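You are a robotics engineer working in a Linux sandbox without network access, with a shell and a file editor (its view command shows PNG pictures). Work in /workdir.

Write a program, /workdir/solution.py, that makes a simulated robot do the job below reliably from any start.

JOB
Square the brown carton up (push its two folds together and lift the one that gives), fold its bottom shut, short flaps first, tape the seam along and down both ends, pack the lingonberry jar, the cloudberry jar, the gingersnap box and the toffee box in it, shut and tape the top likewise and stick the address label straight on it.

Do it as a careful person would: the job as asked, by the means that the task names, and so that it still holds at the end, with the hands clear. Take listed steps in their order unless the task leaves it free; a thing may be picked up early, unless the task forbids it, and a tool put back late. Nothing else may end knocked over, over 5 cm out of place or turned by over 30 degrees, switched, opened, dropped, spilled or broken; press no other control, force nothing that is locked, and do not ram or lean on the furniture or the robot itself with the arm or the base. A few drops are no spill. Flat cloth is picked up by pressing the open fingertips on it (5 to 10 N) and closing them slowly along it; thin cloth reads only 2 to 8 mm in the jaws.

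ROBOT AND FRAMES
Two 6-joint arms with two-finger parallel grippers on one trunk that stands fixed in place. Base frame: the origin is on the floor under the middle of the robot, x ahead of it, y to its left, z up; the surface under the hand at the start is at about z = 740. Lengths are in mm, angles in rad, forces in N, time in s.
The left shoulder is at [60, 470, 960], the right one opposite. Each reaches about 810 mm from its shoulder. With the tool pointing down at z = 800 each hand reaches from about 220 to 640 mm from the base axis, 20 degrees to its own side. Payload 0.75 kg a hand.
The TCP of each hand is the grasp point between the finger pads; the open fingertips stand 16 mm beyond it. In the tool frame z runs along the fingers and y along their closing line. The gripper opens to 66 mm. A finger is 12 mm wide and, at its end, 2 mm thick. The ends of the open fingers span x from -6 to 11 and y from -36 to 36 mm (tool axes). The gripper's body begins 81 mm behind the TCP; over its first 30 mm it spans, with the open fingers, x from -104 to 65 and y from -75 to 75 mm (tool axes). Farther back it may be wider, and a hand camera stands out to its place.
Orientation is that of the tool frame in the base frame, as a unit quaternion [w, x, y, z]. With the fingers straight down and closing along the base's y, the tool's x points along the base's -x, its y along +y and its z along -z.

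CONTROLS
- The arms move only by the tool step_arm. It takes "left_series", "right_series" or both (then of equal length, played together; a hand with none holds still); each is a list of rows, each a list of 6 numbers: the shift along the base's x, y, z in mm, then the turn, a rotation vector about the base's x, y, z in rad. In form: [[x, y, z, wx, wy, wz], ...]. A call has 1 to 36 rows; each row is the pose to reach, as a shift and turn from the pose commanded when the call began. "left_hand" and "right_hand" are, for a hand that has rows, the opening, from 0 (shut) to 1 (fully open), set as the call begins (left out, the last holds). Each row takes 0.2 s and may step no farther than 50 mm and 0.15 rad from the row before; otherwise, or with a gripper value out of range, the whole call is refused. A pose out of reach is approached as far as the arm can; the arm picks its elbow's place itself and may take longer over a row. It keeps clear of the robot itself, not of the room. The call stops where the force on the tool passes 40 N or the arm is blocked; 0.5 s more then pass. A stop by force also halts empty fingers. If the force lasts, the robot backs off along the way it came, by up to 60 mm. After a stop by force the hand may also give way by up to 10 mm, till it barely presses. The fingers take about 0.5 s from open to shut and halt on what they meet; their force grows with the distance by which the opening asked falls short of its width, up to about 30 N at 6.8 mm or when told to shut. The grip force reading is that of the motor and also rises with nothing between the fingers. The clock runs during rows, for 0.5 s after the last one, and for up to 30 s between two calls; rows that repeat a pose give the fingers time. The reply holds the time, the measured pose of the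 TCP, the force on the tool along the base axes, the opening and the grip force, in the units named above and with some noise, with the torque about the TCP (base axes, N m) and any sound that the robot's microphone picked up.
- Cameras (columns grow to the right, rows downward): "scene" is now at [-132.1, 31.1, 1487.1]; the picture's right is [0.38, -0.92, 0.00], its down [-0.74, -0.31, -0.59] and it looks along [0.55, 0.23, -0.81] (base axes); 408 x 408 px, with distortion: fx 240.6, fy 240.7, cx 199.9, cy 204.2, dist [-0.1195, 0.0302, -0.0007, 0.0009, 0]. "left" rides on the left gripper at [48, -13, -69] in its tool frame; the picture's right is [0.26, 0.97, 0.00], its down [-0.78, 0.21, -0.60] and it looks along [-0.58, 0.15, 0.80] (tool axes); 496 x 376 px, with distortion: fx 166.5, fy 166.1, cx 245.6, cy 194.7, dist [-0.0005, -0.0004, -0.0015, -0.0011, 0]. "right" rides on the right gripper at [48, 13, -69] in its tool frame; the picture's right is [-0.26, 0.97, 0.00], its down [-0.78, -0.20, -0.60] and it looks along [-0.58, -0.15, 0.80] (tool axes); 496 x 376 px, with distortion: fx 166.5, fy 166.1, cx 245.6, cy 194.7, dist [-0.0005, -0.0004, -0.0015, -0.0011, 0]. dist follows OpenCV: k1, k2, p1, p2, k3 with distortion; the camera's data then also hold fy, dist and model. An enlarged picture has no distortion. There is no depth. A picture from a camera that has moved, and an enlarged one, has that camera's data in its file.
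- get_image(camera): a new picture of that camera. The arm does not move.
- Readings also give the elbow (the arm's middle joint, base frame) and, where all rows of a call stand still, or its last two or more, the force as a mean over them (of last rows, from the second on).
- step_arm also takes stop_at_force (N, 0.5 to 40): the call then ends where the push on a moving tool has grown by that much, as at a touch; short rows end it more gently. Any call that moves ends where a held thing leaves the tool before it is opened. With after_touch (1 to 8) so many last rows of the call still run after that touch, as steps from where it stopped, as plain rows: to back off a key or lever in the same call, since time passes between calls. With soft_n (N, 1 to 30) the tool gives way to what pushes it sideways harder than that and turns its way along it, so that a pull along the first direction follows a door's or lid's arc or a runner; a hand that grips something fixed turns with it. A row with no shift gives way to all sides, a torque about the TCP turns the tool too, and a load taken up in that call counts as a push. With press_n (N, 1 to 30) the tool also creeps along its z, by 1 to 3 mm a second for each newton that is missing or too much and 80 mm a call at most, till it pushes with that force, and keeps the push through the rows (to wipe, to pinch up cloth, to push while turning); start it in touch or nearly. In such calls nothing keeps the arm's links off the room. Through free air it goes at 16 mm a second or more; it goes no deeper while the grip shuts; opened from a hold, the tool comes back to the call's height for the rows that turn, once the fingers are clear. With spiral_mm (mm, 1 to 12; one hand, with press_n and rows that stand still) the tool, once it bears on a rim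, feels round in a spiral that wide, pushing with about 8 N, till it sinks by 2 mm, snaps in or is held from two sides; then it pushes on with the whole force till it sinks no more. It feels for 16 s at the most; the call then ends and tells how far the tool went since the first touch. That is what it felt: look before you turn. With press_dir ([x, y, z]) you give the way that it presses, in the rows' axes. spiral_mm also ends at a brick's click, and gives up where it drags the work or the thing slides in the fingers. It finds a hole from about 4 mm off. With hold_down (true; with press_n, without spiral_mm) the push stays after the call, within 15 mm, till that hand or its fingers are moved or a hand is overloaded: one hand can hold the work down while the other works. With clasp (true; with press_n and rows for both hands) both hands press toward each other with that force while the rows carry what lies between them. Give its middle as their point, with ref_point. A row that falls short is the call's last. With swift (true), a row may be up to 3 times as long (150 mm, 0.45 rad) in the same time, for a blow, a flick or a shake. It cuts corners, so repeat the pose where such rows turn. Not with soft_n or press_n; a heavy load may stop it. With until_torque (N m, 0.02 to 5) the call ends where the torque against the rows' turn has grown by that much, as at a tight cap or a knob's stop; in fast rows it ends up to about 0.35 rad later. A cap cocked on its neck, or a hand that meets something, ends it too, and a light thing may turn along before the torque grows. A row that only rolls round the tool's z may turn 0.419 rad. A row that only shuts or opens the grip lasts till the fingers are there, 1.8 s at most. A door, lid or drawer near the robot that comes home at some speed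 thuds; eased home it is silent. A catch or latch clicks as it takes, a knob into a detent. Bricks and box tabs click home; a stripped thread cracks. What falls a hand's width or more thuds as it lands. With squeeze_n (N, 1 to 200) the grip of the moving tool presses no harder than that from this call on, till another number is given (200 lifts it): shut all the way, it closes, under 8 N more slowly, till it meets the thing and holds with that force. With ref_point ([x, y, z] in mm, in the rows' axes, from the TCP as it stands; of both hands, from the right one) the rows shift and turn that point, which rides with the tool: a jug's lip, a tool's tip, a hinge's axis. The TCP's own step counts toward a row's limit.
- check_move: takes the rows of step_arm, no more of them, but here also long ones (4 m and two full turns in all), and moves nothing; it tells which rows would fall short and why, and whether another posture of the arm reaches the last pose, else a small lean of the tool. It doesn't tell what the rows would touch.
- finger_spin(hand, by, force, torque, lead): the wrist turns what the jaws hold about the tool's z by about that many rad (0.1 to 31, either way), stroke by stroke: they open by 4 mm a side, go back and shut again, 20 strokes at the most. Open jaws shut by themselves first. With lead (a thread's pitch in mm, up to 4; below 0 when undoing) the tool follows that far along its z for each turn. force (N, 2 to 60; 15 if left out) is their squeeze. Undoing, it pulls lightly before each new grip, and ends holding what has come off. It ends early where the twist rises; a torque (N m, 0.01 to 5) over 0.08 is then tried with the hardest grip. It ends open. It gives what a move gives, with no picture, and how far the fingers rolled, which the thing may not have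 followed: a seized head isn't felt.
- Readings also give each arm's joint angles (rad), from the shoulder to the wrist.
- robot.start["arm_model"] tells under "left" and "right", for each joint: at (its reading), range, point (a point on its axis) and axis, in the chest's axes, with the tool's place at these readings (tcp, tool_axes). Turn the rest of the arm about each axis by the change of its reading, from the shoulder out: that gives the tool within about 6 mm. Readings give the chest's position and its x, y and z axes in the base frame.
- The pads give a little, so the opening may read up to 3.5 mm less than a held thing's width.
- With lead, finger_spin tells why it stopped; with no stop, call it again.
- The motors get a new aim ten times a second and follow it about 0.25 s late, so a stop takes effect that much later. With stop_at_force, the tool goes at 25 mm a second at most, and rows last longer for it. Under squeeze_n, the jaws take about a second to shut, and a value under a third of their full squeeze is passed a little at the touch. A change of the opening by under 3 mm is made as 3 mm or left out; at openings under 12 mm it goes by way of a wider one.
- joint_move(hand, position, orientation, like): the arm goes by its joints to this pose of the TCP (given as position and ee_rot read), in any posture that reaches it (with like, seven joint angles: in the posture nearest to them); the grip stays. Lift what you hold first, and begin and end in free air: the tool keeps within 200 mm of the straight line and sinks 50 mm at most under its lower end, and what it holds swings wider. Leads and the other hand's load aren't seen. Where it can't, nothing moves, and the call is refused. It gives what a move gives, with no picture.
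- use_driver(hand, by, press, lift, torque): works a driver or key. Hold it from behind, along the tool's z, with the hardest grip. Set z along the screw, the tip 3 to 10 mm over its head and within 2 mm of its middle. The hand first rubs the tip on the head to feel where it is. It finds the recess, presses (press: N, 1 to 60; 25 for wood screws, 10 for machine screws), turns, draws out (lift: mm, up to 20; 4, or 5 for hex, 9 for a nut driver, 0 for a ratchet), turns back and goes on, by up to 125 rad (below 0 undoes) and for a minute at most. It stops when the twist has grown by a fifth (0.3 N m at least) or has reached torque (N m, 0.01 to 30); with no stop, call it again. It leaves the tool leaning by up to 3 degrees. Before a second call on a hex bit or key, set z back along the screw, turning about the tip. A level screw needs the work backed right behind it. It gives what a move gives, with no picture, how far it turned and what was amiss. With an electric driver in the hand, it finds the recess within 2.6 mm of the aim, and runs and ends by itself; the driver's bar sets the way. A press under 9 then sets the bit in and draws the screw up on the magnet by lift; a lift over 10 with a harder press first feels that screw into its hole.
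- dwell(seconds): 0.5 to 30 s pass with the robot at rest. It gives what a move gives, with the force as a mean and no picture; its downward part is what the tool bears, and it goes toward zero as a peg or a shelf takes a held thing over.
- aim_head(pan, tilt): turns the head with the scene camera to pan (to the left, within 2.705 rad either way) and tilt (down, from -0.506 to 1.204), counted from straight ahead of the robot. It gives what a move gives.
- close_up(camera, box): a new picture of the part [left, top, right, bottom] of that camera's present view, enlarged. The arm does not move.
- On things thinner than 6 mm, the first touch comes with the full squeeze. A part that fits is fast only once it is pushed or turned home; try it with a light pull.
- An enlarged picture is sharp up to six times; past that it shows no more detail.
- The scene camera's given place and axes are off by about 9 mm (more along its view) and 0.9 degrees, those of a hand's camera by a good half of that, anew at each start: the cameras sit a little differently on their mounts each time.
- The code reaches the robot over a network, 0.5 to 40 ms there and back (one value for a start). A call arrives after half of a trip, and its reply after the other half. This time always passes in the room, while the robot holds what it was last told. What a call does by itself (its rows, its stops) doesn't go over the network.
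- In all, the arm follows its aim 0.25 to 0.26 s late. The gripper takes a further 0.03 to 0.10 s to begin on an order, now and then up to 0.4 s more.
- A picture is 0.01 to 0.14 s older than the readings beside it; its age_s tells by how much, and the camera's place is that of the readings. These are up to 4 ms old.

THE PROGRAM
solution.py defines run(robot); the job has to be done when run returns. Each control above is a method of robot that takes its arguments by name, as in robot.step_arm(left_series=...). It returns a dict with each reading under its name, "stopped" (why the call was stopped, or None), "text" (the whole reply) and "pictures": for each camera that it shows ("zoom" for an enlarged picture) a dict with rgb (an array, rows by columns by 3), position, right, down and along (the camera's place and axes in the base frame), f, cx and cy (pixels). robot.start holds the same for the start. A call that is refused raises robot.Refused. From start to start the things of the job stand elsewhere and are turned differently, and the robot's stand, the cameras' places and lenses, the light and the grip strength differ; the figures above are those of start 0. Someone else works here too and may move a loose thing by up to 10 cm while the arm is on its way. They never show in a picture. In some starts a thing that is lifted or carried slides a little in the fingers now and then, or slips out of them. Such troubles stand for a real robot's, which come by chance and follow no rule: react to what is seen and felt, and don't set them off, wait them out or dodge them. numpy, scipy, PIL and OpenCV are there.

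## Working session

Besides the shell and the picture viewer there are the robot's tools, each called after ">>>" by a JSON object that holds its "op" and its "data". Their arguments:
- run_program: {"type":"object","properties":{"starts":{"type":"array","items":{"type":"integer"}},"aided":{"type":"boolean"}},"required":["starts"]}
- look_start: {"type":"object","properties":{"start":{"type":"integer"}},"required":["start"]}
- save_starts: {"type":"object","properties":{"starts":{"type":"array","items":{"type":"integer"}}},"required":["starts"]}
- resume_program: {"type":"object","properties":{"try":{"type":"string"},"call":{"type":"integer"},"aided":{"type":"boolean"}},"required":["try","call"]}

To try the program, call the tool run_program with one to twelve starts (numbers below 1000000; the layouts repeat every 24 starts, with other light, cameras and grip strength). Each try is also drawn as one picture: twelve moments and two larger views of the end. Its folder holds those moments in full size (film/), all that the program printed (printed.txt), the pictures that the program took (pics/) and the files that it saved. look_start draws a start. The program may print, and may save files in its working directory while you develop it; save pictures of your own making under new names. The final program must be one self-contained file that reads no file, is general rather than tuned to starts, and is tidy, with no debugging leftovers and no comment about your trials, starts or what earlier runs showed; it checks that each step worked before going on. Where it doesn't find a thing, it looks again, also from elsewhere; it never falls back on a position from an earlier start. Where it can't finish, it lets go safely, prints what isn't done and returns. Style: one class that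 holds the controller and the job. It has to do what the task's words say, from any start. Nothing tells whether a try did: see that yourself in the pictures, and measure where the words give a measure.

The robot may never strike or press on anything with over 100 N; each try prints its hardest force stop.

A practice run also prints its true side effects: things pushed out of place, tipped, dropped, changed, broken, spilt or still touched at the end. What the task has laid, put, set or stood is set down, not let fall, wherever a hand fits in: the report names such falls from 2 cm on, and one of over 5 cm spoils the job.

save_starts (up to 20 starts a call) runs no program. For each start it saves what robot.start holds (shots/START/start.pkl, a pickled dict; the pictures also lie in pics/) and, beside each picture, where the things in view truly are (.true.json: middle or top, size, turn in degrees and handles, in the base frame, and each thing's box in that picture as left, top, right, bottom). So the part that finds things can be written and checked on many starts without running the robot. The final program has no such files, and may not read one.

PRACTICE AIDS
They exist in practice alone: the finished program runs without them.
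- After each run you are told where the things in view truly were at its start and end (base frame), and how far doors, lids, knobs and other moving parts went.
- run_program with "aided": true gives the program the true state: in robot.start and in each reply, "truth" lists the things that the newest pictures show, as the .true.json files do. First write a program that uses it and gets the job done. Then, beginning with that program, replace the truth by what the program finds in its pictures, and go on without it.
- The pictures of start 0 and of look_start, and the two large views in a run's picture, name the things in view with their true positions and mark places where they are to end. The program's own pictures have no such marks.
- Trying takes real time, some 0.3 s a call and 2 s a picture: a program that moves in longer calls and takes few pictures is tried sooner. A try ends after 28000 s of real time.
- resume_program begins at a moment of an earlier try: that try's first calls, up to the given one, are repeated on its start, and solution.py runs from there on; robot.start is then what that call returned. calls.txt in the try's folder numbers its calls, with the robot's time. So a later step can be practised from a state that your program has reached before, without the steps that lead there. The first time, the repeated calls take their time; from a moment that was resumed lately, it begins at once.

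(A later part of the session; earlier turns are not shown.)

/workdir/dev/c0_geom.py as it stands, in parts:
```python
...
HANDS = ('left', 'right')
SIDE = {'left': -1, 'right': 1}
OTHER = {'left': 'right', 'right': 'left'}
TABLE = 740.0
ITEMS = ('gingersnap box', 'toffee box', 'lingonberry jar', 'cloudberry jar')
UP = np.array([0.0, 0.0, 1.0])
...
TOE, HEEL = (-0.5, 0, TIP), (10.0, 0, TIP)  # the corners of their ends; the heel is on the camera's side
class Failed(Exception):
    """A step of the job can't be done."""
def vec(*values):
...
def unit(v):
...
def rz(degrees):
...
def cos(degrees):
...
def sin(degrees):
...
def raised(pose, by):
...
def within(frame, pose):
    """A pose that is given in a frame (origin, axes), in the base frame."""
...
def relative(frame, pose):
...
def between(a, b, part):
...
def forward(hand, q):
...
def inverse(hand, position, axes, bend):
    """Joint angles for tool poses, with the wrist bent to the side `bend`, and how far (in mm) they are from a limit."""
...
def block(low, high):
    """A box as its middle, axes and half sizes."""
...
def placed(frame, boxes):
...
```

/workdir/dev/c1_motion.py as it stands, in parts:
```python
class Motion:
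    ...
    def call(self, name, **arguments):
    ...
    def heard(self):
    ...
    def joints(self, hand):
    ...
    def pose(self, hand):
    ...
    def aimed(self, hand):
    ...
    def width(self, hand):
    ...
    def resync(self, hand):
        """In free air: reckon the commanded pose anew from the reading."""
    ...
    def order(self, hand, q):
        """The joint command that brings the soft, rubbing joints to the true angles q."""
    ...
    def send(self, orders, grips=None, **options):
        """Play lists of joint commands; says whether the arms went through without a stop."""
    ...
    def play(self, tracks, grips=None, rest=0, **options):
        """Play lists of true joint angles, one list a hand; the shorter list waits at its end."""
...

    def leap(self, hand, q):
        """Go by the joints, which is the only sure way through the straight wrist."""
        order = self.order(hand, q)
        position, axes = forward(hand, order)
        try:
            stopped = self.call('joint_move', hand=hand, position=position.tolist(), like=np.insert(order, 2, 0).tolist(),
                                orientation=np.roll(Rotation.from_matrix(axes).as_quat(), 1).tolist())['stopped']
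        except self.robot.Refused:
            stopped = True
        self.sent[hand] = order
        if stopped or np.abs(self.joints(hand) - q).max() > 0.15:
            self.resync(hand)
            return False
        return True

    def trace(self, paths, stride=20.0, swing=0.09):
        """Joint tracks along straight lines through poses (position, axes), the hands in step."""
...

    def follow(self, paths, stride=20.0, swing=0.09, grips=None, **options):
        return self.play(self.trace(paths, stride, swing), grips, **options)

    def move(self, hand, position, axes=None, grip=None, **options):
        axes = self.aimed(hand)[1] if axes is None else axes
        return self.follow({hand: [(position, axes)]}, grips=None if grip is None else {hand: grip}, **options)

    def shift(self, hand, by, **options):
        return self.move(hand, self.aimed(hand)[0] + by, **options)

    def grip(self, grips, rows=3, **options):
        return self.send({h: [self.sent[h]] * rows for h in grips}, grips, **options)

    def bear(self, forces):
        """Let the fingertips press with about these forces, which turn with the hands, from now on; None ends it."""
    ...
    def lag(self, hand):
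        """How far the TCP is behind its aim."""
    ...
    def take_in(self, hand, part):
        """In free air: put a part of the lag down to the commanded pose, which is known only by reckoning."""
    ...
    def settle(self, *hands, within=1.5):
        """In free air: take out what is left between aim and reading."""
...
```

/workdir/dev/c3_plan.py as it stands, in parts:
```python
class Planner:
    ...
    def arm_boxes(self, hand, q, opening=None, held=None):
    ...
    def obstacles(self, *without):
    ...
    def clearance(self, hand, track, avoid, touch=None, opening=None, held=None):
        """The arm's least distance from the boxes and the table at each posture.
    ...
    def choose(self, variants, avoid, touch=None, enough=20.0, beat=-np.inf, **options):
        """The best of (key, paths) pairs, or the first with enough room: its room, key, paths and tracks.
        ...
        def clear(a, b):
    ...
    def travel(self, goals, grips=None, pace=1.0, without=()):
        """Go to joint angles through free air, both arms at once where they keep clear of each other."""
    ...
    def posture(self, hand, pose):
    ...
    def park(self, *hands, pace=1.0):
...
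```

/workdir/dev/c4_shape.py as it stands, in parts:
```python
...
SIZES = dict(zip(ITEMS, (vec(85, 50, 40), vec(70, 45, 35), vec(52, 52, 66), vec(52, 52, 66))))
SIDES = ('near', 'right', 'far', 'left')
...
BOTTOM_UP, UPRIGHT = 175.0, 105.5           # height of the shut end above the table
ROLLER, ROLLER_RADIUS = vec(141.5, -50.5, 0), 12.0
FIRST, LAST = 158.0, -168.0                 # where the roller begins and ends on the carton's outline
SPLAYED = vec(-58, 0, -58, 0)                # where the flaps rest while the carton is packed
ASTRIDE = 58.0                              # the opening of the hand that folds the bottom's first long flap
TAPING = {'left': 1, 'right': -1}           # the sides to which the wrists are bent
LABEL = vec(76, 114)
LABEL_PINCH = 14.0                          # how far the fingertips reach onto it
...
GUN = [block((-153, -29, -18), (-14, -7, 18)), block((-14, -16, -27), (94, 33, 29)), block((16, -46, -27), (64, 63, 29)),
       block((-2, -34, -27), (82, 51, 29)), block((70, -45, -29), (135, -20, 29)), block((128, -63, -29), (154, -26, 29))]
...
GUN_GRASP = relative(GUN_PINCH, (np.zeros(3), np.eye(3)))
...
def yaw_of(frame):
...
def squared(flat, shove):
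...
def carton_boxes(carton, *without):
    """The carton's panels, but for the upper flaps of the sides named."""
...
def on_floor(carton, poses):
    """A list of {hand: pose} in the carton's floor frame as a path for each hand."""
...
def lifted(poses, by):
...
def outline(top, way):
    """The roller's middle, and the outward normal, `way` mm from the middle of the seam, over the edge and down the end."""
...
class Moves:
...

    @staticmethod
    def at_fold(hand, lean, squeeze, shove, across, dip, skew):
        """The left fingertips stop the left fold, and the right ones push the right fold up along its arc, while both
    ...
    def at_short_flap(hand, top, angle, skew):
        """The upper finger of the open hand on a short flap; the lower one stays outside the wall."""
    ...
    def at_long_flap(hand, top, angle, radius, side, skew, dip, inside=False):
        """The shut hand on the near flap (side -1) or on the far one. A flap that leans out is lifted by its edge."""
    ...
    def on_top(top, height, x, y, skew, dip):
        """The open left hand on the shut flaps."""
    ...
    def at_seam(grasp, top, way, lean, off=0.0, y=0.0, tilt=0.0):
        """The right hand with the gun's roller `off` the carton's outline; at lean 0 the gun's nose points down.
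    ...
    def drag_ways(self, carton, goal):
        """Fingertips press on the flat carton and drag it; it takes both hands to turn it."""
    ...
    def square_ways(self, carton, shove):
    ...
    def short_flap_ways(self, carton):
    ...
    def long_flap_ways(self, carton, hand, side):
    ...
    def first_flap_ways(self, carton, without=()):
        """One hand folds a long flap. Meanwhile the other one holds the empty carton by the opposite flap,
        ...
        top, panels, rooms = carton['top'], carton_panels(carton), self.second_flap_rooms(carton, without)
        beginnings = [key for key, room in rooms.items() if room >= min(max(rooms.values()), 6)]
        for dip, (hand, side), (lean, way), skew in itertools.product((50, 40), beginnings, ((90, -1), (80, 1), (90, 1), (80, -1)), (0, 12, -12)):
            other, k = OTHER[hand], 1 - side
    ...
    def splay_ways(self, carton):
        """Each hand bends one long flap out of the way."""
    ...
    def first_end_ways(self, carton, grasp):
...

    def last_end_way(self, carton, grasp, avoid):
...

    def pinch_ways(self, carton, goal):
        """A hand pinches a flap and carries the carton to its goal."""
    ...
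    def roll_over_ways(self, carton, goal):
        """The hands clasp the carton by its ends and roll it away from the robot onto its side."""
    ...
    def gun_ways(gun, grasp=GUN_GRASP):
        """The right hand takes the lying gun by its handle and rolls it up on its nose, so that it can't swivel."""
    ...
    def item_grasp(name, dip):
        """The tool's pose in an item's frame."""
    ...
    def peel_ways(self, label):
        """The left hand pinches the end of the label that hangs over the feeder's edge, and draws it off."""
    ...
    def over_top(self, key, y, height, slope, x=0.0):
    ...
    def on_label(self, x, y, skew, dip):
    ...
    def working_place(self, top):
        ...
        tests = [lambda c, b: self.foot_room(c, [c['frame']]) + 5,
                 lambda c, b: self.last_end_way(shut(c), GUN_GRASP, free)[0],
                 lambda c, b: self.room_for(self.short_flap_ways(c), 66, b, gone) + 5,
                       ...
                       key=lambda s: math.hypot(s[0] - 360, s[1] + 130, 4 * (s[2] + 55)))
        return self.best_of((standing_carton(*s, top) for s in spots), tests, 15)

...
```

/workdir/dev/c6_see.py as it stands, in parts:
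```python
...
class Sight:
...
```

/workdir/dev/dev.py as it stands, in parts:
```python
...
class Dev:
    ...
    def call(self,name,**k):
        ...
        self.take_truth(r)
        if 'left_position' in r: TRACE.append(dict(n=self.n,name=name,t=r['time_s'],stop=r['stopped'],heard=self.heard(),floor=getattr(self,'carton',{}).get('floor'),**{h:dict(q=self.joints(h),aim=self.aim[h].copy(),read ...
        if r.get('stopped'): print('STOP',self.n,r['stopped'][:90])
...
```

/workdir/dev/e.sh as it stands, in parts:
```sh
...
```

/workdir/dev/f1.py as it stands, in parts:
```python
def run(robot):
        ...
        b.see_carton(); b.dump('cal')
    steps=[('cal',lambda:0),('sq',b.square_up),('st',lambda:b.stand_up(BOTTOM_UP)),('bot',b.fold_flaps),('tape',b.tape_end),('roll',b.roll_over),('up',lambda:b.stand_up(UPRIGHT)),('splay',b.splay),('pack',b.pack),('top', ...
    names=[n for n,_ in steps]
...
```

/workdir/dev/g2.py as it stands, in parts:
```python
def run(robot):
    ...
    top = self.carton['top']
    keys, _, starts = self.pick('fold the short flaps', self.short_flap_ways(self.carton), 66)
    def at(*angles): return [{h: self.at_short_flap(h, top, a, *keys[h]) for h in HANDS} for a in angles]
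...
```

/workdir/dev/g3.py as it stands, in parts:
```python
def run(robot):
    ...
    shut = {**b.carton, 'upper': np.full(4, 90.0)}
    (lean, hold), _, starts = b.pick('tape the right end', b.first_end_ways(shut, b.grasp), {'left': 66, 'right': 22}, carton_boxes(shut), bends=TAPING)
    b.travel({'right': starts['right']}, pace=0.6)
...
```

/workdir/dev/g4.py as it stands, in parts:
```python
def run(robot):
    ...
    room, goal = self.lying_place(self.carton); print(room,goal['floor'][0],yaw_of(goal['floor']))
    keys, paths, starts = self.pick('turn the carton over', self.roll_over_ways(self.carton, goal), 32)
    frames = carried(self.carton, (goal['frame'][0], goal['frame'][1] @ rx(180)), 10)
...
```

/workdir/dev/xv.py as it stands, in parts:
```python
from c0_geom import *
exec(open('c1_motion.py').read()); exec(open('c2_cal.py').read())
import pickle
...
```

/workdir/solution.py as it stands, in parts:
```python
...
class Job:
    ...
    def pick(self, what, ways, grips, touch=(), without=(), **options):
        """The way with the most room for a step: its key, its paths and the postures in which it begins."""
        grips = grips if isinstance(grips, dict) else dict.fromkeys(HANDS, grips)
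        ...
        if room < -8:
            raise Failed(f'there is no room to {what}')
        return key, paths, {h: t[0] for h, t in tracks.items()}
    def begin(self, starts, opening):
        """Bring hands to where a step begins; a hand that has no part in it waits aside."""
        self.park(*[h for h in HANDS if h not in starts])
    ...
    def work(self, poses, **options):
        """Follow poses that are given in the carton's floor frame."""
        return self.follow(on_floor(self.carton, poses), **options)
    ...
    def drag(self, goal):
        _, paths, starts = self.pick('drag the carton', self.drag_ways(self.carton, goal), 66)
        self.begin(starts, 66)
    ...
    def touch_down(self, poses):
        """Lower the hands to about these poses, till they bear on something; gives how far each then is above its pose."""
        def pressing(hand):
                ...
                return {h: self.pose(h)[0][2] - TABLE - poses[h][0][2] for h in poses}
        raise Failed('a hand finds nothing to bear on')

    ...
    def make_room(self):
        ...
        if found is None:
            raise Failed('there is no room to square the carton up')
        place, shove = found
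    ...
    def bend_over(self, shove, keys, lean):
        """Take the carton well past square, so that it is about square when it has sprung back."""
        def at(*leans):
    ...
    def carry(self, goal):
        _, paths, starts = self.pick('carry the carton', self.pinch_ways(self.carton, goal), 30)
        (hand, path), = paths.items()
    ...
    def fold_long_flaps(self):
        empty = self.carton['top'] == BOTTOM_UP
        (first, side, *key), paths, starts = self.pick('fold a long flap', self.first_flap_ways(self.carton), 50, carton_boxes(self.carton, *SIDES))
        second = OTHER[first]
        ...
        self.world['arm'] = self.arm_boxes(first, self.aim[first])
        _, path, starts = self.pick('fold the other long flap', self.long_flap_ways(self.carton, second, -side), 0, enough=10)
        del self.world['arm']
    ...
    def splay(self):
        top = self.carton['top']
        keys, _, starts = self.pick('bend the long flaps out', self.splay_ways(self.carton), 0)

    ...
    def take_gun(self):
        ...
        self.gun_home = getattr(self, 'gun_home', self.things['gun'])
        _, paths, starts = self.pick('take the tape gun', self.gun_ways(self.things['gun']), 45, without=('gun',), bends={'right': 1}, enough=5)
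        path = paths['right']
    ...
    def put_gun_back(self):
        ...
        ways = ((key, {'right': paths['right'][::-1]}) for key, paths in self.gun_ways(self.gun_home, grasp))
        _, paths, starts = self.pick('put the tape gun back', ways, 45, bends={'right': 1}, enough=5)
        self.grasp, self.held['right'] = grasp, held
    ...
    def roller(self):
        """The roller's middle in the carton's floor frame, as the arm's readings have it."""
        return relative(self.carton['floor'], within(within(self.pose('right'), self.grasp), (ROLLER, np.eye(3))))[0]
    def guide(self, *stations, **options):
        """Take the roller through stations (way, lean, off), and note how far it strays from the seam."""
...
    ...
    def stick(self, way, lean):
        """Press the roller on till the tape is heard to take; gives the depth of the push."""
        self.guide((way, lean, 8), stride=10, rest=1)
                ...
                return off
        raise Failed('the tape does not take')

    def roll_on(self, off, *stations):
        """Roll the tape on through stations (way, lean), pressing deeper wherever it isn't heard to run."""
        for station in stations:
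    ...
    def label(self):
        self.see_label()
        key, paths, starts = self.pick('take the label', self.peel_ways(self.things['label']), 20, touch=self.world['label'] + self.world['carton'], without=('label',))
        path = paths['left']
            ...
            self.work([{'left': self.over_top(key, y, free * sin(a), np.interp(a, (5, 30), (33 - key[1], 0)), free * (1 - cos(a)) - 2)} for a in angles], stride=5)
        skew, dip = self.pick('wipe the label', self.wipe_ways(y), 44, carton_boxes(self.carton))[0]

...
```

```bash
cd /workdir/dev; grep -h joint_move ../runs/082_start132/calls.txt ../runs/086_start134/calls.txt | cut -c1-330; grep -c joint_move ../runs/0[78]*/calls.txt | grep -v ":0" | xargs; python3 - <<'EOF'
from wt import *
for d,lo,hi in (('082_start132',150,165),('086_start134',152,160)):
    for t in pickle.load(open(f'/workdir/runs/{d}/trace.pkl','rb')):
        if lo<=t['n']<=hi and t['name']!='get_image': print(t['n'],t['name'],np.degrees(t['right']['q']).round(),forward('right',t['right']['q'])[0].round())
EOF
```

```text
104 151.9 s joint_move
114 174.8 s joint_move
155 262.2 s joint_move
../runs/070_start125/calls.txt:4 ../runs/071_start125/calls.txt:4 ../runs/072_start125/calls.txt:6 ../runs/073_start125/calls.txt:7 ../runs/074_start125/calls.txt:6 ../runs/075_start125/calls.txt:8 ../runs/076_start125/calls.txt:8 ../runs/077_start132/calls.txt:3 ../runs/077_start134/calls.txt:3 ../runs/077_start136/calls.txt:6 ../runs/077_start137/calls.txt:3 ../runs/078_start132/calls.txt:3 ../runs/078_start133/calls.txt:8 ../runs/078_start134/calls.txt:3 ../runs/078_start135/calls.txt:3 ../runs/078_start136/calls.txt:4 ../runs/078_start137/calls.txt:3 ../runs/079_start133/calls.txt:3 ../runs/080_start133/calls.txt:5 ../runs/081_start127/calls.txt:2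 ../runs/081_start132/calls.txt:2 ../runs/081_start134/calls.txt:1 ../runs/081_start135/calls.txt:6 ../runs/081_start136/calls.txt:5 ../runs/082_start127/calls.txt:2 ../runs/082_start134/calls.txt:3 ../runs/082_start135/calls.txt:3 ../runs/082_start137/calls.txt:2 ../runs/083_start137/calls.txt:2 ../runs/084_start137/calls.txt:2 ../runs/085_start134/calls.txt:2 ../runs/086_start134/calls.txt:3
154 step_arm [ 11.   0. 138.   8.  42. 163.] [ 313. -403.  836.]
155 step_arm [ 11.   7. 140.   9.  35. 161.] [ 312. -404.  803.]
156 step_arm [ 11.   7. 139.  10.  34. 160.] [ 312. -402.  801.]
157 step_arm [ 10.  14. 140.  13.  27. 157.] [ 315. -405.  767.]
158 step_arm [ 10.  14. 140.  13.  26. 157.] [ 315. -405.  766.]
159 step_arm [-16.  32. 129.  51.  68. 106.] [ 311. -394.  790.]
160 step_arm [-17.  13. 129.  50.  89. 122.] [ 310. -388.  921.]
161 step_arm [-35.   2. 117.  95.  14.  87.] [ 499. -724. 1022.]
163 step_arm [-35.  -9. 117.  96.  14.  86.] [ 482. -713. 1119.]
152 step_arm [-25.  15. 126.  57.  86. 126.] [ 357. -425.  921.]
153 step_arm [-40.   5. 117.  97.  15.  95.] [ 482. -759.  998.]
155 step_arm [-40.  -8. 119.  45.  14. 135.] [ 440. -742. 1058.]
156 joint_move [-27.   1. 128.  25. -15. 116.] [ 475. -707.  987.]
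157 step_arm [  2.  21. 150. -21. -82.  68.] [ 455. -387.  925.]
158 step_arm [  2.  21. 150. -21. -82.  68.] [ 454. -387.  924.]
159 step_arm [  2.  21. 150. -21. -82.  68.] [ 454. -387.  923.]
160 step_arm [  2.  21. 150. -21. -82.  68.] [ 454. -387.  923.]
```

```bash
cd /workdir/dev; cp c5_job.py old_c5.txt; ./e.sh <<'EOF'
f='c4_shape.py'
between(f,"    def last_end_way(","    def pinch_ways(",'''    def last_end_way(self, carton, grasp, avoid, beat=-np.inf):
        """The room, the gun's lean and tilt, and the left hand's hold for the left end, where the arms cross.
        The more level the gun, the less does the roller's push pry the jaws open."""
        top, walls, gun = carton['top'], carton_boxes(carton), placed(grasp, GUN)
        holds = list(itertools.product((10, -30), (0, 35), (-10, 15, -30, 35, -50), (45, 55, 35, 65)))
        best = (beat, None, None, None)
        for lean, tilt in ((78, 0), (78, 14), (78, 26), (72, 26)):
            path = [self.at_seam(grasp, top, *p, tilt=tilt) for p in ((-125, lean, 12), (-134, lean, -5), (LAST, lean))] + [self.cutting(grasp, top)]
            right, room = inverse('right', *map(np.array, zip(*[within(carton['floor'], p) for p in path])), TAPING['right'])
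            room = min(room.min() - 10, self.clearance('right', right, avoid, walls, 22, gun).min() + 10)
            if room > best[0] and best[0] < 15:
                poses = [within(carton['floor'], self.on_top(top, -6, *hold)) for hold in holds]
                left, reach = inverse('left', *map(np.array, zip(*poses)), TAPING['left'])
                reach = np.minimum(reach, self.clearance('left', left, avoid, walls, 66, []) - 4) + 10
                apart = self.clearance('left', left, [], self.arm_boxes('right', right[1], 22, gun), 66, []) - 4
                rooms = np.minimum(np.minimum(apart, reach), room)
                k = np.argmax(rooms + 0.05 * np.minimum(apart, 50))
                best = max(best, (rooms[k], lean, tilt, holds[k]), key=lambda b: b[0])
        return best

''')
sub(f,"    @staticmethod\n    def at_end_wall(",'''    def cutting(self, grasp, top):
        """The gun so far above the tape's end that its blade has cut the tape."""
        return raised(self.at_seam(grasp, top, LAST, 65, 22), 150)

    @staticmethod
    def at_end_wall(''')
sub(f,"self.last_end_way(shut(c), GUN_GRASP, free)[0]","self.last_end_way(shut(c), GUN_GRASP, free, min(b, 14))[0]")
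sub(f,"for s in spots), tests, 15)","for s in spots), tests, 15 if top == BOTTOM_UP else 12)")
sub(f,"""        beginnings = [key for key, room in rooms.items() if room >= min(max(rooms.values()), 6)]
""","""        rooms = {(h, side): room for (h, side), room in rooms.items() if carton['upper'][1 - side] < max(15, carton['upper'][1 + side] + 1)}
        beginnings = [key for key, room in rooms.items() if room >= min(max(rooms.values()), 6)]
""")
f='c1_motion.py'
between(f,"    def leap(","    def trace(",'''    def leap(self, hand, q):
        """Go by the joints, which is the only sure way through the straight wrist."""
        between_ = np.linspace(self.sent[hand], self.order(hand, q), 7)[1:]
        position, axes = forward(hand, between_[-1])
        try:
            went = not self.call('joint_move', hand=hand, position=position.tolist(), like=np.insert(between_[-1], 2, 0).tolist(),
                                 orientation=np.roll(Rotation.from_matrix(axes).as_quat(), 1).tolist())['stopped']
            self.sent[hand] = between_[-1]
        except self.robot.Refused:
            went = self.send({hand: list(between_)})
        if not went or np.abs(self.joints(hand) - q).max() > 0.15:
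            self.resync(hand)
            return False
        return True

'''.replace('between_','orders'))
between(f,"    def follow(","    def grip(",'''    def follow(self, paths, stride=20.0, swing=0.09, grips=None, **options):
        """Go along straight lines through poses. The joints' friction can feign a push, so one stop is passed over."""
        tracks = self.trace(paths, stride, swing)
        if not self.play(tracks, grips, **options):
            done = int(np.argmin(sum(np.abs(np.array(t) - self.aim[h]).sum(axis=1) for h, t in tracks.items())))
            if not self.play({h: t[done:] for h, t in tracks.items()}, grips, **options):
                raise Failed(f'the {" or the ".join(paths)} hand is held up')

''')
EOF
grep -n "self.move(\|self.shift(\|self.follow(" c2_cal.py c3_plan.py
cat > c5_job.py <<'EOF'

class Job:
    # ------------------------------------------------------- what steps share

    def pick(self, what, ways, grips, touch=(), without=(), **options):
        """The way with the most room for a step: its key, its paths and the postures in which it begins."""
        grips = grips if isinstance(grips, dict) else dict.fromkeys(HANDS, grips)
        room, key, paths, tracks = self.choose(ways, self.obstacles('carton', *without), list(touch), openings=grips, **options)
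        if room < -8:
            raise Failed(f'there is no room to {what}')
        return key, paths, {h: t[0] for h, t in tracks.items()}

    def begin(self, starts, opening):
        """Bring hands to where a step begins; a hand that has no part in it waits aside."""
        self.park(*[h for h in HANDS if h not in starts])
        self.travel(starts, opening if isinstance(opening, dict) else dict.fromkeys(starts, opening))

    def go_to_carton(self, starts, opening):
        self.begin(starts, opening)
        self.confirm_carton()

    def leave_carton(self, expected, *others):
        self.set_carton(expected)
        self.park(*HANDS)
        self.see_carton(*others)

    def work(self, poses, **options):
        """Follow poses that are given in the carton's floor frame."""
        self.follow(on_floor(self.carton, poses), **options)

    def press(self, poses, stride, **options):
        """The same where the hands may be held up; says whether they may still press harder."""
        went = self.play(self.trace(on_floor(self.carton, poses), stride), **options)
        return went and max(np.linalg.norm(self.reading[h + '_ft_force']) for h in poses[0]) < 31

    def rise(self, hands, by, stride=12):
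        self.follow({h: [raised(self.aimed(h), by)] for h in hands}, stride=stride)

    def reach_across(self):
        return np.linalg.norm(np.subtract(*[position + axes @ TOE for position, axes in map(self.pose, HANDS)]))

    def touch_down(self, poses):
        """Lower the hands to about these poses, till they bear on something; gives how far each then is above its pose."""
        def pressing(hand):
            return vec(-self.lag(hand)[2] / 3.5, self.reading[hand + '_ft_force'][2] / 9)

        self.work([lifted(poses, 22)])
        self.work([lifted(poses, 7)], stride=4, rest=1)
        free, loose = {h: pressing(h) for h in poses}, list(poses)
        for height in np.arange(5, -18, -2):
            self.work([{h: raised(poses[h], height) for h in loose}], rest=1)
            loose = [h for h in loose if (pressing(h) - free[h]).max() < 1]
            if not loose:
                return {h: self.pose(h)[0][2] - TABLE - poses[h][0][2] for h in poses}
        raise Failed('a hand finds nothing to bear on')

    # ---------------------------------------------------------- squaring it up

    def squaring(self):
        """Where the flat carton is to be squared up, and how far it is shoved meanwhile."""
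        if 'flat' not in self.places:
            self.places['flat'] = self.squaring_place(self.carton)[1]
        if self.places['flat'] is None:
            raise Failed('there is no room to square the carton up')
        return self.places['flat']

    def drag(self):
        goal = self.squaring()[0]
        _, paths, starts = self.pick('drag the carton', self.drag_ways(self.carton, goal), 66)
        self.go_to_carton(starts, 66)
        level = self.touch_down({h: relative(self.carton['floor'], path[1]) for h, path in paths.items()})
        self.follow({h: [raised(pose, level[h] - 1.5) for pose in path[2:]] for h, path in paths.items()}, stride=7, press_n=8, press_dir=[0, 0, -1])
        self.rise(paths, 65)
        for hand in paths:
            self.take_in(hand, 1.0)
        self.leave_carton(goal, self.carton)

    def square_up(self):
        before, lean = self.carton, self.carton['lean']
        shove = self.squaring()[1] if lean < FLAT else 0
        keys, paths, starts = self.pick('square the carton up', self.square_ways(self.carton, shove), 0)
        self.go_to_carton(starts, 0)
        if lean >= FLAT:
            self.touch_down({'left': raised(relative(self.carton['floor'], paths['left'][1]), -1)})
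            self.follow({'right': paths['right'][1:2]})
        elif self.lift_fold(shove, keys, (6.5, 7.5, 5.5, 6.5, 8.5)[self.tries['square_up', None] % 5 - 1]):
            lean = 60
        else:
            return self.leave_carton(before, *leaning(before))
        self.bend_over(shove, keys, lean)
        self.leave_carton(squared(before, shove), *leaning(before))

    def lift_fold(self, shove, keys, height):
        """Push the flat carton's folds together, the right one at this height, and lift it; says whether it came up."""
        def at(lean, squeeze, sink=2.5):
            return {h: raised(self.at_fold(h, lean, squeeze, shove, *keys[h]), level[h] - sink * (h == 'left')) for h in HANDS}

        level = dict.fromkeys(HANDS, 0.0)
        level = self.touch_down({h: raised(pose, -(pose[0] + pose[1] @ HEEL)[2]) for h, pose in at(2, -12).items()})
        lean = math.degrees((height - 2) / 140)
        self.work([at(lean, -12)], stride=1)
        pressed, flat = 0.0, None
        for squeeze in range(5, 56, 3):
            gentle = self.press([at(lean + 0.24 * max(0.0, pressed - 5), squeeze)], 4, rest=1)
            pressed = self.reach_across() - 340 + squeeze
            if pressed > 8:
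                flat = flat or self.reach_across()
                if self.reach_across() < flat - 3:
                    break
                if pressed > 40 or not gentle:
                    self.call('dwell', seconds=3)
                    break
        self.press([at(22, 0.7 * squeeze), at(35, 0.35 * squeeze)], 6)
        if self.has_opened():
            self.work([at(48, 4), at(60, 2, 0)], stride=6)
            return True
        self.rise(['right'], 30)
        self.work([at(45, -12)], stride=6)
        self.rise(HANDS, 60)
        return False

    def bend_over(self, shove, keys, lean):
        """Take the carton well past square, so that it is about square when it has sprung back."""
        def at(*leans):
            return [{h: self.at_fold(h, a, 2 * (a < 85), shove, *keys[h]) for h in HANDS} for a in leans]

        self.work(at(*[a for a in (20, 35, 48, 60, 70, 80, 88, 95, 102, 110, 120) if a > min(lean, 119)]), stride=6)
        for lean in (130, 138, 146):
            if not self.press(at(lean), 6):
                break
        self.work(at(lean - 12, 110, 100, 89), stride=8)
        self.work([{h: (p + vec(SIDE[h] * 14, 0, 6), r) for h, (p, r) in at(88)[0].items()}])

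    # ------------------------------------------------------ carrying the carton

    def workplace(self):
        """The carton as it is to stand while its next end is shut."""
        top = UPRIGHT if BOTTOM_UP in self.taped else BOTTOM_UP
        if top not in self.places:
            self.places[top] = self.working_place(top)[1]
        if self.places[top] is None:
            raise Failed('there is no room to work on the carton')
        return self.places[top]

    def stand_up(self):
        """One carry toward the workplace: straight there, or first to where the carton can be turned, or up on its end."""
        before, goal = self.carton, self.workplace()
        if before['top'] is None:
            place = self.turning_place(before, goal['top'])[1] if self.tries['stand_up', None] % 3 else before
            if place is not before and place is not None:
                goal = place
            elif min(self.carrying_room(before, goal), self.room_for(self.pinch_ways(before, goal), 30, 0)) < 6:
                goal = self.standing_place(before, goal['top'])[1]
        if goal is None:
            raise Failed('there is no room to stand the carton up')
        _, paths, starts = self.pick('carry the carton', self.pinch_ways(before, goal), 30)
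        (hand, path), = paths.items()
        self.go_to_carton(starts, 30)
        self.settle(hand)
        self.follow({hand: path[1:2]}, stride=8)
        self.grip({hand: 0})
        self.follow({hand: path[2:-2]}, stride=15)
        self.follow({hand: path[-2:-1]}, stride=4)
        self.grip({hand: 30})
        self.follow({hand: path[-1:]}, stride=12)
        self.leave_carton({**goal, 'upper': before['upper'].copy()}, before)

    def roll_over(self):
        before, goal = self.carton, self.lying_place(self.carton)[1]
        if goal is None:
            raise Failed('there is no room to turn the carton over')
        _, paths, starts = self.pick('turn the carton over', self.roll_over_ways(before, goal), 32)
        self.go_to_carton(starts, 32)
        self.follow({h: p[1:2] for h, p in paths.items()})
        self.settle(*HANDS)
        self.follow({h: p[2:3] for h, p in paths.items()}, stride=4)
        self.bear({h: -SIDE[h] * 11 * before['floor'][1][:, 0] for h in HANDS})
        clasped = self.reach_across()
        for k in range(3, len(paths['left']) - 2):
            self.follow({h: p[k:k + 1] for h, p in paths.items()}, stride=8, swing=0.06)
            if self.reach_across() < clasped - 8:
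                break
        self.bear(dict.fromkeys(HANDS))
        across = unit(self.pose('right')[0] - self.pose('left')[0])
        self.follow({h: [(self.aimed(h)[0] + SIDE[h] * 22 * across, self.aimed(h)[1])] for h in HANDS}, stride=6)
        self.rise(HANDS, 50)
        self.leave_carton(goal, before)

    # ---------------------------------------------------------------- the flaps

    def with_flaps(self, angle, *which):
        return {**self.carton, 'upper': np.where(np.isin(np.arange(4), which), angle, self.carton['upper'])}

    def fold_short_flaps(self):
        def at(*angles):
            return [{h: self.at_short_flap(h, top, a, *keys[h]) for h in HANDS} for a in angles]

        top = self.carton['top']
        keys, _, starts = self.pick('fold the short flaps', self.short_flap_ways(self.carton), 66)
        self.go_to_carton(starts, 66)
        self.work(at(-25))
        self.work(at(*range(-15, 121, 15)), stride=10)
        self.work(at(135, 145, 155, 163) if top == BOTTOM_UP else at(135, 144), stride=4)
        self.call('dwell', seconds=4)
        self.work(at(125, 105, 80, 50), stride=12)
        self.rise(HANDS, 50)
        self.leave_carton(self.with_flaps(90 if top == BOTTOM_UP else 80, 1, 3))

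    def fold_long_flaps(self):
        empty = self.carton['top'] == BOTTOM_UP
        (first, side, *_), paths, starts = self.pick('fold a long flap', self.first_flap_ways(self.carton), 50, carton_boxes(self.carton, *SIDES))
        second = OTHER[first]
        self.go_to_carton(starts, {first: ASTRIDE * empty, second: 30 if empty else 66})
        self.follow({h: p[1:2] for h, p in paths.items()}, stride=10)
        if empty:
            self.grip({second: 0})
        self.follow({first: paths[first][2:]}, stride=8)
        self.bear({first: -14 * UP})
        if empty:
            self.grip({second: 30})
        self.follow({second: paths[second][:1]}, stride=12)
        self.set_carton(self.with_flaps(90, 1 + side))
        _, path, starts = self.pick('fold the other long flap', self.long_flap_ways(self.carton, second, -side), 0,
                                    self.arm_boxes(first, self.aim[first]), enough=10)
        paths.update(path)
        self.travel(starts, {second: 0})
        self.follow({second: paths[second][1:]}, stride=8)
        self.bear({second: -8 * UP})
        self.bear(dict.fromkeys(HANDS))
        self.follow({h: [p[-1], p[-2], p[-4], raised(p[-5], 10), raised(p[-5], 50)] for h, p in paths.items()}, stride=12)
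        self.leave_carton(self.with_flaps(48, 0, 2))

    def splay(self):
        def at(*angles):
            return [{h: self.at_long_flap(h, UPRIGHT, a, 55, *keys[h], True) for h in HANDS} for a in angles]

        keys, _, starts = self.pick('bend the long flaps out', self.splay_ways(self.carton), 0)
        self.go_to_carton(starts, 0)
        self.work(at(20, *range(0, -111, -22)), stride=8)
        self.call('dwell', seconds=4)
        self.work(at(-85, -60, -35), stride=10)
        self.rise(HANDS, 60)
        self.leave_carton(self.with_flaps(SPLAYED[0], 0, 2))

    # ------------------------------------------------------------------- taping

    def take_gun(self):
        self.see('gun')
        _, paths, starts = self.pick('take the tape gun', self.gun_ways(self.things['gun']), 45, without=('gun',), bends={'right': 1}, enough=5)
        path = paths['right']
        self.begin(starts, 45)
        self.confirm('gun', 'right')
        self.follow({'right': [raised(path[1], 35)]})
        self.settle('right')
        self.follow({'right': path[1:2]}, stride=10)
        self.grip({'right': 0}, 5)
        if abs(self.width('right') - HANDLE) > 4:
            raise Failed('the hand has not got the tape gun by its handle')
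        self.places.setdefault('gun', self.things['gun'])
        self.follow({'right': path[2:-1]}, stride=10, swing=0.06)
        del self.world['gun']
        self.set_grasp(GUN_GRASP)
        self.opening['right'] = HANDLE
        self.follow({'right': path[-1:]}, stride=12)

    def put_gun_back(self):
        """It is laid down the way it was taken up, so that its nose is on the table before the hand gets steep."""
        self.see_grasp()
        grasp = self.grasp
        self.set_grasp(None)
        ways = ((key, {'right': paths['right'][::-1]}) for key, paths in self.gun_ways(self.places['gun'], grasp))
        key, _, starts = self.pick('put the tape gun back', ways, 45, bends={'right': 1}, enough=5)
        self.set_grasp(grasp)
        self.travel(starts, pace=0.6)
        self.see_grasp()
        path = dict(self.gun_ways(self.places['gun'], self.grasp))[key]['right'][::-1]
        self.follow({'right': path[1:2]}, stride=10)
        self.set_grasp(None)
        self.set_thing('gun', self.places['gun'])
        self.follow({'right': path[2:-1]}, stride=8, swing=0.06)
        self.grip({'right': 45}, 4)
        self.follow({'right': path[-1:]}, stride=12)
        self.park('right')
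        self.see('gun')

    def roller(self):
        """The roller's middle in the carton's floor frame, as the arm's readings have it."""
        return relative(self.carton['floor'], within(within(self.pose('right'), self.grasp), (ROLLER, np.eye(3))))[0]

    def guide(self, *stations, **options):
        """Take the roller through stations (way, lean, off), and note how far it strays from the seam."""
        self.work([{'right': self.at_seam(self.grasp, self.carton['top'], *s, self.steer, self.tilt)} for s in stations], **options)
        self.steer = np.clip(self.steer - 0.8 * self.roller()[1], -16, 16)
        if self.width('right') < HANDLE - 8:
            raise Failed('the tape gun has slipped out')

    def stick(self, way, lean):
        """Press the roller on till the tape is heard to take; gives the depth of the push."""
        self.guide((way, lean, 8), stride=10, rest=1)
        middle, normal = outline(self.carton['top'], way)
        for off in np.arange(-3, -46, -3):
            self.guide((way, lean, off), stride=3, rest=1)
            if 'rip' in self.heard() or (self.roller() - middle) @ normal - off > 20:
                return off
        raise Failed('the tape does not take')

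    def roll_on(self, off, *stations):
        """Roll the tape on through stations (way, lean), pressing deeper wherever it isn't heard to run."""
        for station in stations:
            self.guide((*station, off), stride=6)
            for _ in range(3):
                if 'rip' in self.heard():
                    break
                off -= 4
                self.guide((*station, off), stride=3, rest=1)
        return off

    def hold_down(self, hold, clear):
        top = self.carton['top']
        self.travel({'left': self.posture('left', within(self.carton['floor'], self.on_top(top, clear + 20, *hold)))}, {'left': 66})
        self.work([{'left': self.on_top(top, z, *hold)} for z in (clear, -5)], stride=9)
        self.bear({'left': -13 * UP})

    def let_go(self):
        self.bear({'left': None})
        self.rise(['left'], 40, 9)
        self.set_carton(self.with_flaps(90, *range(4)))
        self.park('left')

    def tape(self):
        """One strip: up the right end, along the seam and down the left end, while the left hand holds the carton."""
        before, top, shut = self.carton, self.carton['top'], self.with_flaps(90, *range(4))
        self.take_gun()
        self.see_grasp()
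        (lean, hold), _, starts = self.pick('tape the right end', self.first_end_ways(shut, self.grasp), {'left': 66, 'right': HANDLE},
                                            carton_boxes(shut), bends=TAPING)
        self.travel({'right': starts['right']}, pace=0.6)
        self.confirm_carton()
        self.hold_down(hold, 45)
        self.see_grasp(True)
        self.steer = self.tilt = 0.0
        off = self.stick(FIRST, lean)
        self.guide((FIRST - 12, lean, off - 2), (FIRST - 14, lean, 8), (112, lean, 14), stride=6)
        self.stick(130, lean)
        self.guide((128, lean, 12), (110, 0.7 * lean, 16), (92, -10, 16), stride=8)
        off = self.roll_on(self.stick(92, -10) - 9, (68, -5), (44, 0), (20, 0))
        self.let_go()
        self.roll_on(off, (-3, 5), (-26, 10), (-49, 10), (-72, 10), (-95, 10))
        _, lean, self.tilt, hold = self.last_end_way(self.carton, self.grasp, self.obstacles('carton'))
        self.steer = 0.0
        self.guide((-95, 15, 11), (-111, 35, 12), (-125, lean, 12), (-134, lean, 12), stride=7)
        self.hold_down(hold, 10)
        self.roll_on(self.stick(-134, lean) - 5, (LAST, lean))
        self.guide((LAST, lean, 16), stride=5)
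        self.let_go()
        self.work([{'right': self.cutting(self.grasp, top)}], stride=10)
        self.put_gun_back()
        self.see_carton(before)
        if self.is_taped():
            self.taped.add(top)

    # ------------------------------------------------------------------ packing

    def take_item(self, hand, name, dips):
        room, dip, paths, tracks = self.item_room(hand, name, self.things[name], dips)
        if room < -8:
            raise Failed(f'there is no room to take the {name}')
        self.begin({hand: tracks[hand][0]}, min(66, SIZES[name][1] + 16))
        above, on = [(position + self.confirm(name, hand), axes) for position, axes in paths[hand][:1]] * 2
        on = raised(above, -75)
        self.follow({hand: [raised(on, 35)]})
        self.settle(hand)
        self.follow({hand: [on]}, stride=8)
        self.grip({hand: 0}, 6, squeeze_n=200 if 'jar' in name else 9)
        if not self.has_item(hand, name):
            raise Failed(f'the hand has not got the {name}')
        self.opening[hand] = SIZES[name][1]
        del self.world[name]
        self.load[hand] = name, self.things[name], [above, on]
        self.held[hand] = placed(relative(self.item_grasp(name, dip), (np.zeros(3), np.eye(3))), [block(-SIZES[name] / 2, SIZES[name] / 2)])
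        self.follow({hand: [above]}, stride=10)

    def has_item(self, hand, name):
        return -(12 if 'jar' in name else 6) < self.width(hand) - SIZES[name][1] < 4

    def set_item(self, hand, name, frame, path):
        self.travel({hand: self.posture(hand, path[0])}, pace=0.8)
        if not self.has_item(hand, name):
            raise Failed(f'the {name} has slipped out')
        self.follow({hand: path[1:-1] + [raised(path[-1], 12)]}, stride=12)
        self.settle(hand)
        self.follow({hand: path[-1:]}, stride=4)
        self.grip({hand: SIZES[name][1] + 10}, 4, squeeze_n=200)
        self.held[hand], self.load[hand] = [], None
        self.follow({hand: path[-2::-1]}, stride=10)
        self.set_thing(name, (frame[0], rz(yaw_of(frame))))
        self.park(hand)

    def pack(self):
        """Put the next item in, or pass it on to where the right hand can take it."""
        name = ITEMS[len(self.packed)]
        self.see(name)
        room, (dip, frame), paths, _ = self.packing_way(name)
        if self.item_room('right', name, self.things[name], [dip])[0] < 5 - 5 * (self.tries['pack', name] > 1):
            _, place, dips = self.passing_place(name, dip)
            if place is None:
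                raise Failed(f'there is no room to pass the {name} on')
            _, dip, paths, _ = self.item_room('left', name, place, dips)
            self.take_item('left', name, [dip])
            self.set_item('left', name, place, paths['left'])
        else:
            self.take_item('right', name, [dip])
            self.set_item('right', name, frame, paths['right'])
            self.packed.append(name)
        self.see_carton()

    # ---------------------------------------------------------------- labelling

    def label(self):
        self.see('label')
        key, paths, starts = self.pick('take the label', self.peel_ways(self.things['label']), 20,
                                       self.world['label'] + self.world['carton'], ('label',))
        path = paths['left']
        self.begin(starts, 20)
        self.confirm('label')
        self.follow({'left': path[1:2]})
        self.settle('left')
        self.follow({'left': path[2:3]}, stride=6)
        self.grip({'left': 0}, 5)
        self.follow({'left': path[3:]}, stride=6)
        self.lay_label(key)
        self.labelled = self.find_label()

    def lay_label(self, key):
        """The label's free end is laid on first, and held by the right hand while the left one lets go."""
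        def on(x, z=0.0):
            return {'right': raised(self.on_label(x, y, skew, dip), z)}

        y, free, slope = LABEL_PLACE, LABEL[1] - LABEL_PINCH, 33 - key[1]
        skew, dip = self.pick('wipe the label', self.wipe_ways(y), 44, carton_boxes(self.carton))[0]
        self.travel({'left': self.posture('left', within(self.carton['floor'], self.over_top(key, y, 95, 0, 20)))}, pace=0.6)
        self.settle('left')
        for angles in ((38, 32), (26, 20), (14, 8, 2)):
            self.work([{'left': self.over_top(key, y, free * sin(a), np.interp(a, (5, 30), (slope, 0)), free * (1 - cos(a)) - 2)} for a in angles], stride=5)
        self.travel({'right': self.posture('right', within(self.carton['floor'], on(30, 40)['right']))}, {'right': 44})
        self.work([on(30, 2), on(30, -7)], stride=6)
        self.grip({'left': 13})
        self.work([{'left': self.over_top(key, y, height, slope, x)} for height, x in ((3, -28), (12, -60), (50, -70))], stride=5)
        self.work([on(30, 12)])
        self.park('left')
        for x in range(48, -49, -16):
            self.work([on(x, 10), on(x, -2)], stride=6)
            self.bear({'right': -6 * UP})
            self.push.clear()
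            self.work([on(x, 10)], stride=6)
        self.work([on(-48, 22), on(50, 22)], grips={'right': 6})
        self.work([on(50, -4), on(-52, -4), on(-52, 30)], stride=6)
        self.leave_carton(self.carton)

    # ------------------------------------------------------------------ the job

    def init_job(self):
        self.carton, self.places, self.load = None, {}, dict.fromkeys(HANDS)
        self.taped, self.packed, self.labelled = set(), [], False
        self.steer = self.tilt = 0.0
        self.tries = collections.Counter()

    def astray(self, place, step):
        """Whether the carton is too far from a place; the more often it was taken there, the less exact it has to be."""
        off, tries = relative(self.carton['floor'], place['floor']), self.tries[step, self.carton['top']]
        return tries < 4 and (np.linalg.norm(off[0]) > 14 + 7 * tries or abs(yaw_of(off)) > 5 + 2 * tries)

    def next_step(self):
        """What the carton, as it was last seen, needs next."""
        top, lean, flaps = (self.carton[k] for k in ('top', 'lean', 'upper'))
        if top is None:
            if lean < FLAT and self.astray(self.squaring()[0], 'drag'):
                return self.drag
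            return self.square_up if lean < 74 else self.stand_up
        if top in self.taped:
            return self.roll_over if top == BOTTOM_UP else self.label
        if not self.packed and np.abs(flaps).max() < 25 and self.astray(self.workplace(), 'stand_up'):
            return self.stand_up
        if top == UPRIGHT and len(self.packed) < len(ITEMS):
            return self.splay if max(flaps[::2]) > -35 and not self.packed else self.pack
        if min(flaps[::2]) > 25:
            return self.tape
        return self.fold_short_flaps if min(flaps[1::2]) < 62 else self.fold_long_flaps

    def let_everything_go(self):
        """After a mishap: put down what the hands carry, take them off the carton and bring them aside."""
        self.push.clear()
        if self.grasp is not None and self.width('right') < HANDLE - 8:
            self.set_grasp(None)
        for hand in HANDS:
            if self.load[hand] and not self.has_item(hand, self.load[hand][0]):
                self.held[hand], self.load[hand] = [], None
            if not self.held[hand]:
                self.grip({hand: np.clip(self.width(hand) + 16, 30, 66)}, squeeze_n=200)
        for hand in HANDS:
            with contextlib.suppress(Failed):
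                self.rise([hand], 30)
                self.rise([hand], 50)
        self.park(*[h for h in HANDS if not self.held[h]])
        if self.grasp is not None:
            self.put_gun_back()
        for hand in HANDS:
            if self.load[hand]:
                self.set_item(hand, *self.load[hand])

    def do_job(self):
        mishaps = 0
        while not self.labelled:
            try:
                step = self.next_step()
                key = step.__name__, ITEMS[len(self.packed)] if step == self.pack else self.carton['top']
                self.tries[key] += 1
                if self.tries[key] > 6:
                    return print(f'Giving up: {step.__name__.replace("_", " ")} does not come off.')
                step()
            except Failed as mishap:
                print(f'Mishap: {mishap}.')
                mishaps += 1
                self.let_everything_go()
                if mishaps > 10:
                    return None
                self.take_stock()
        return None
EOF
```

```text
(no output)
```

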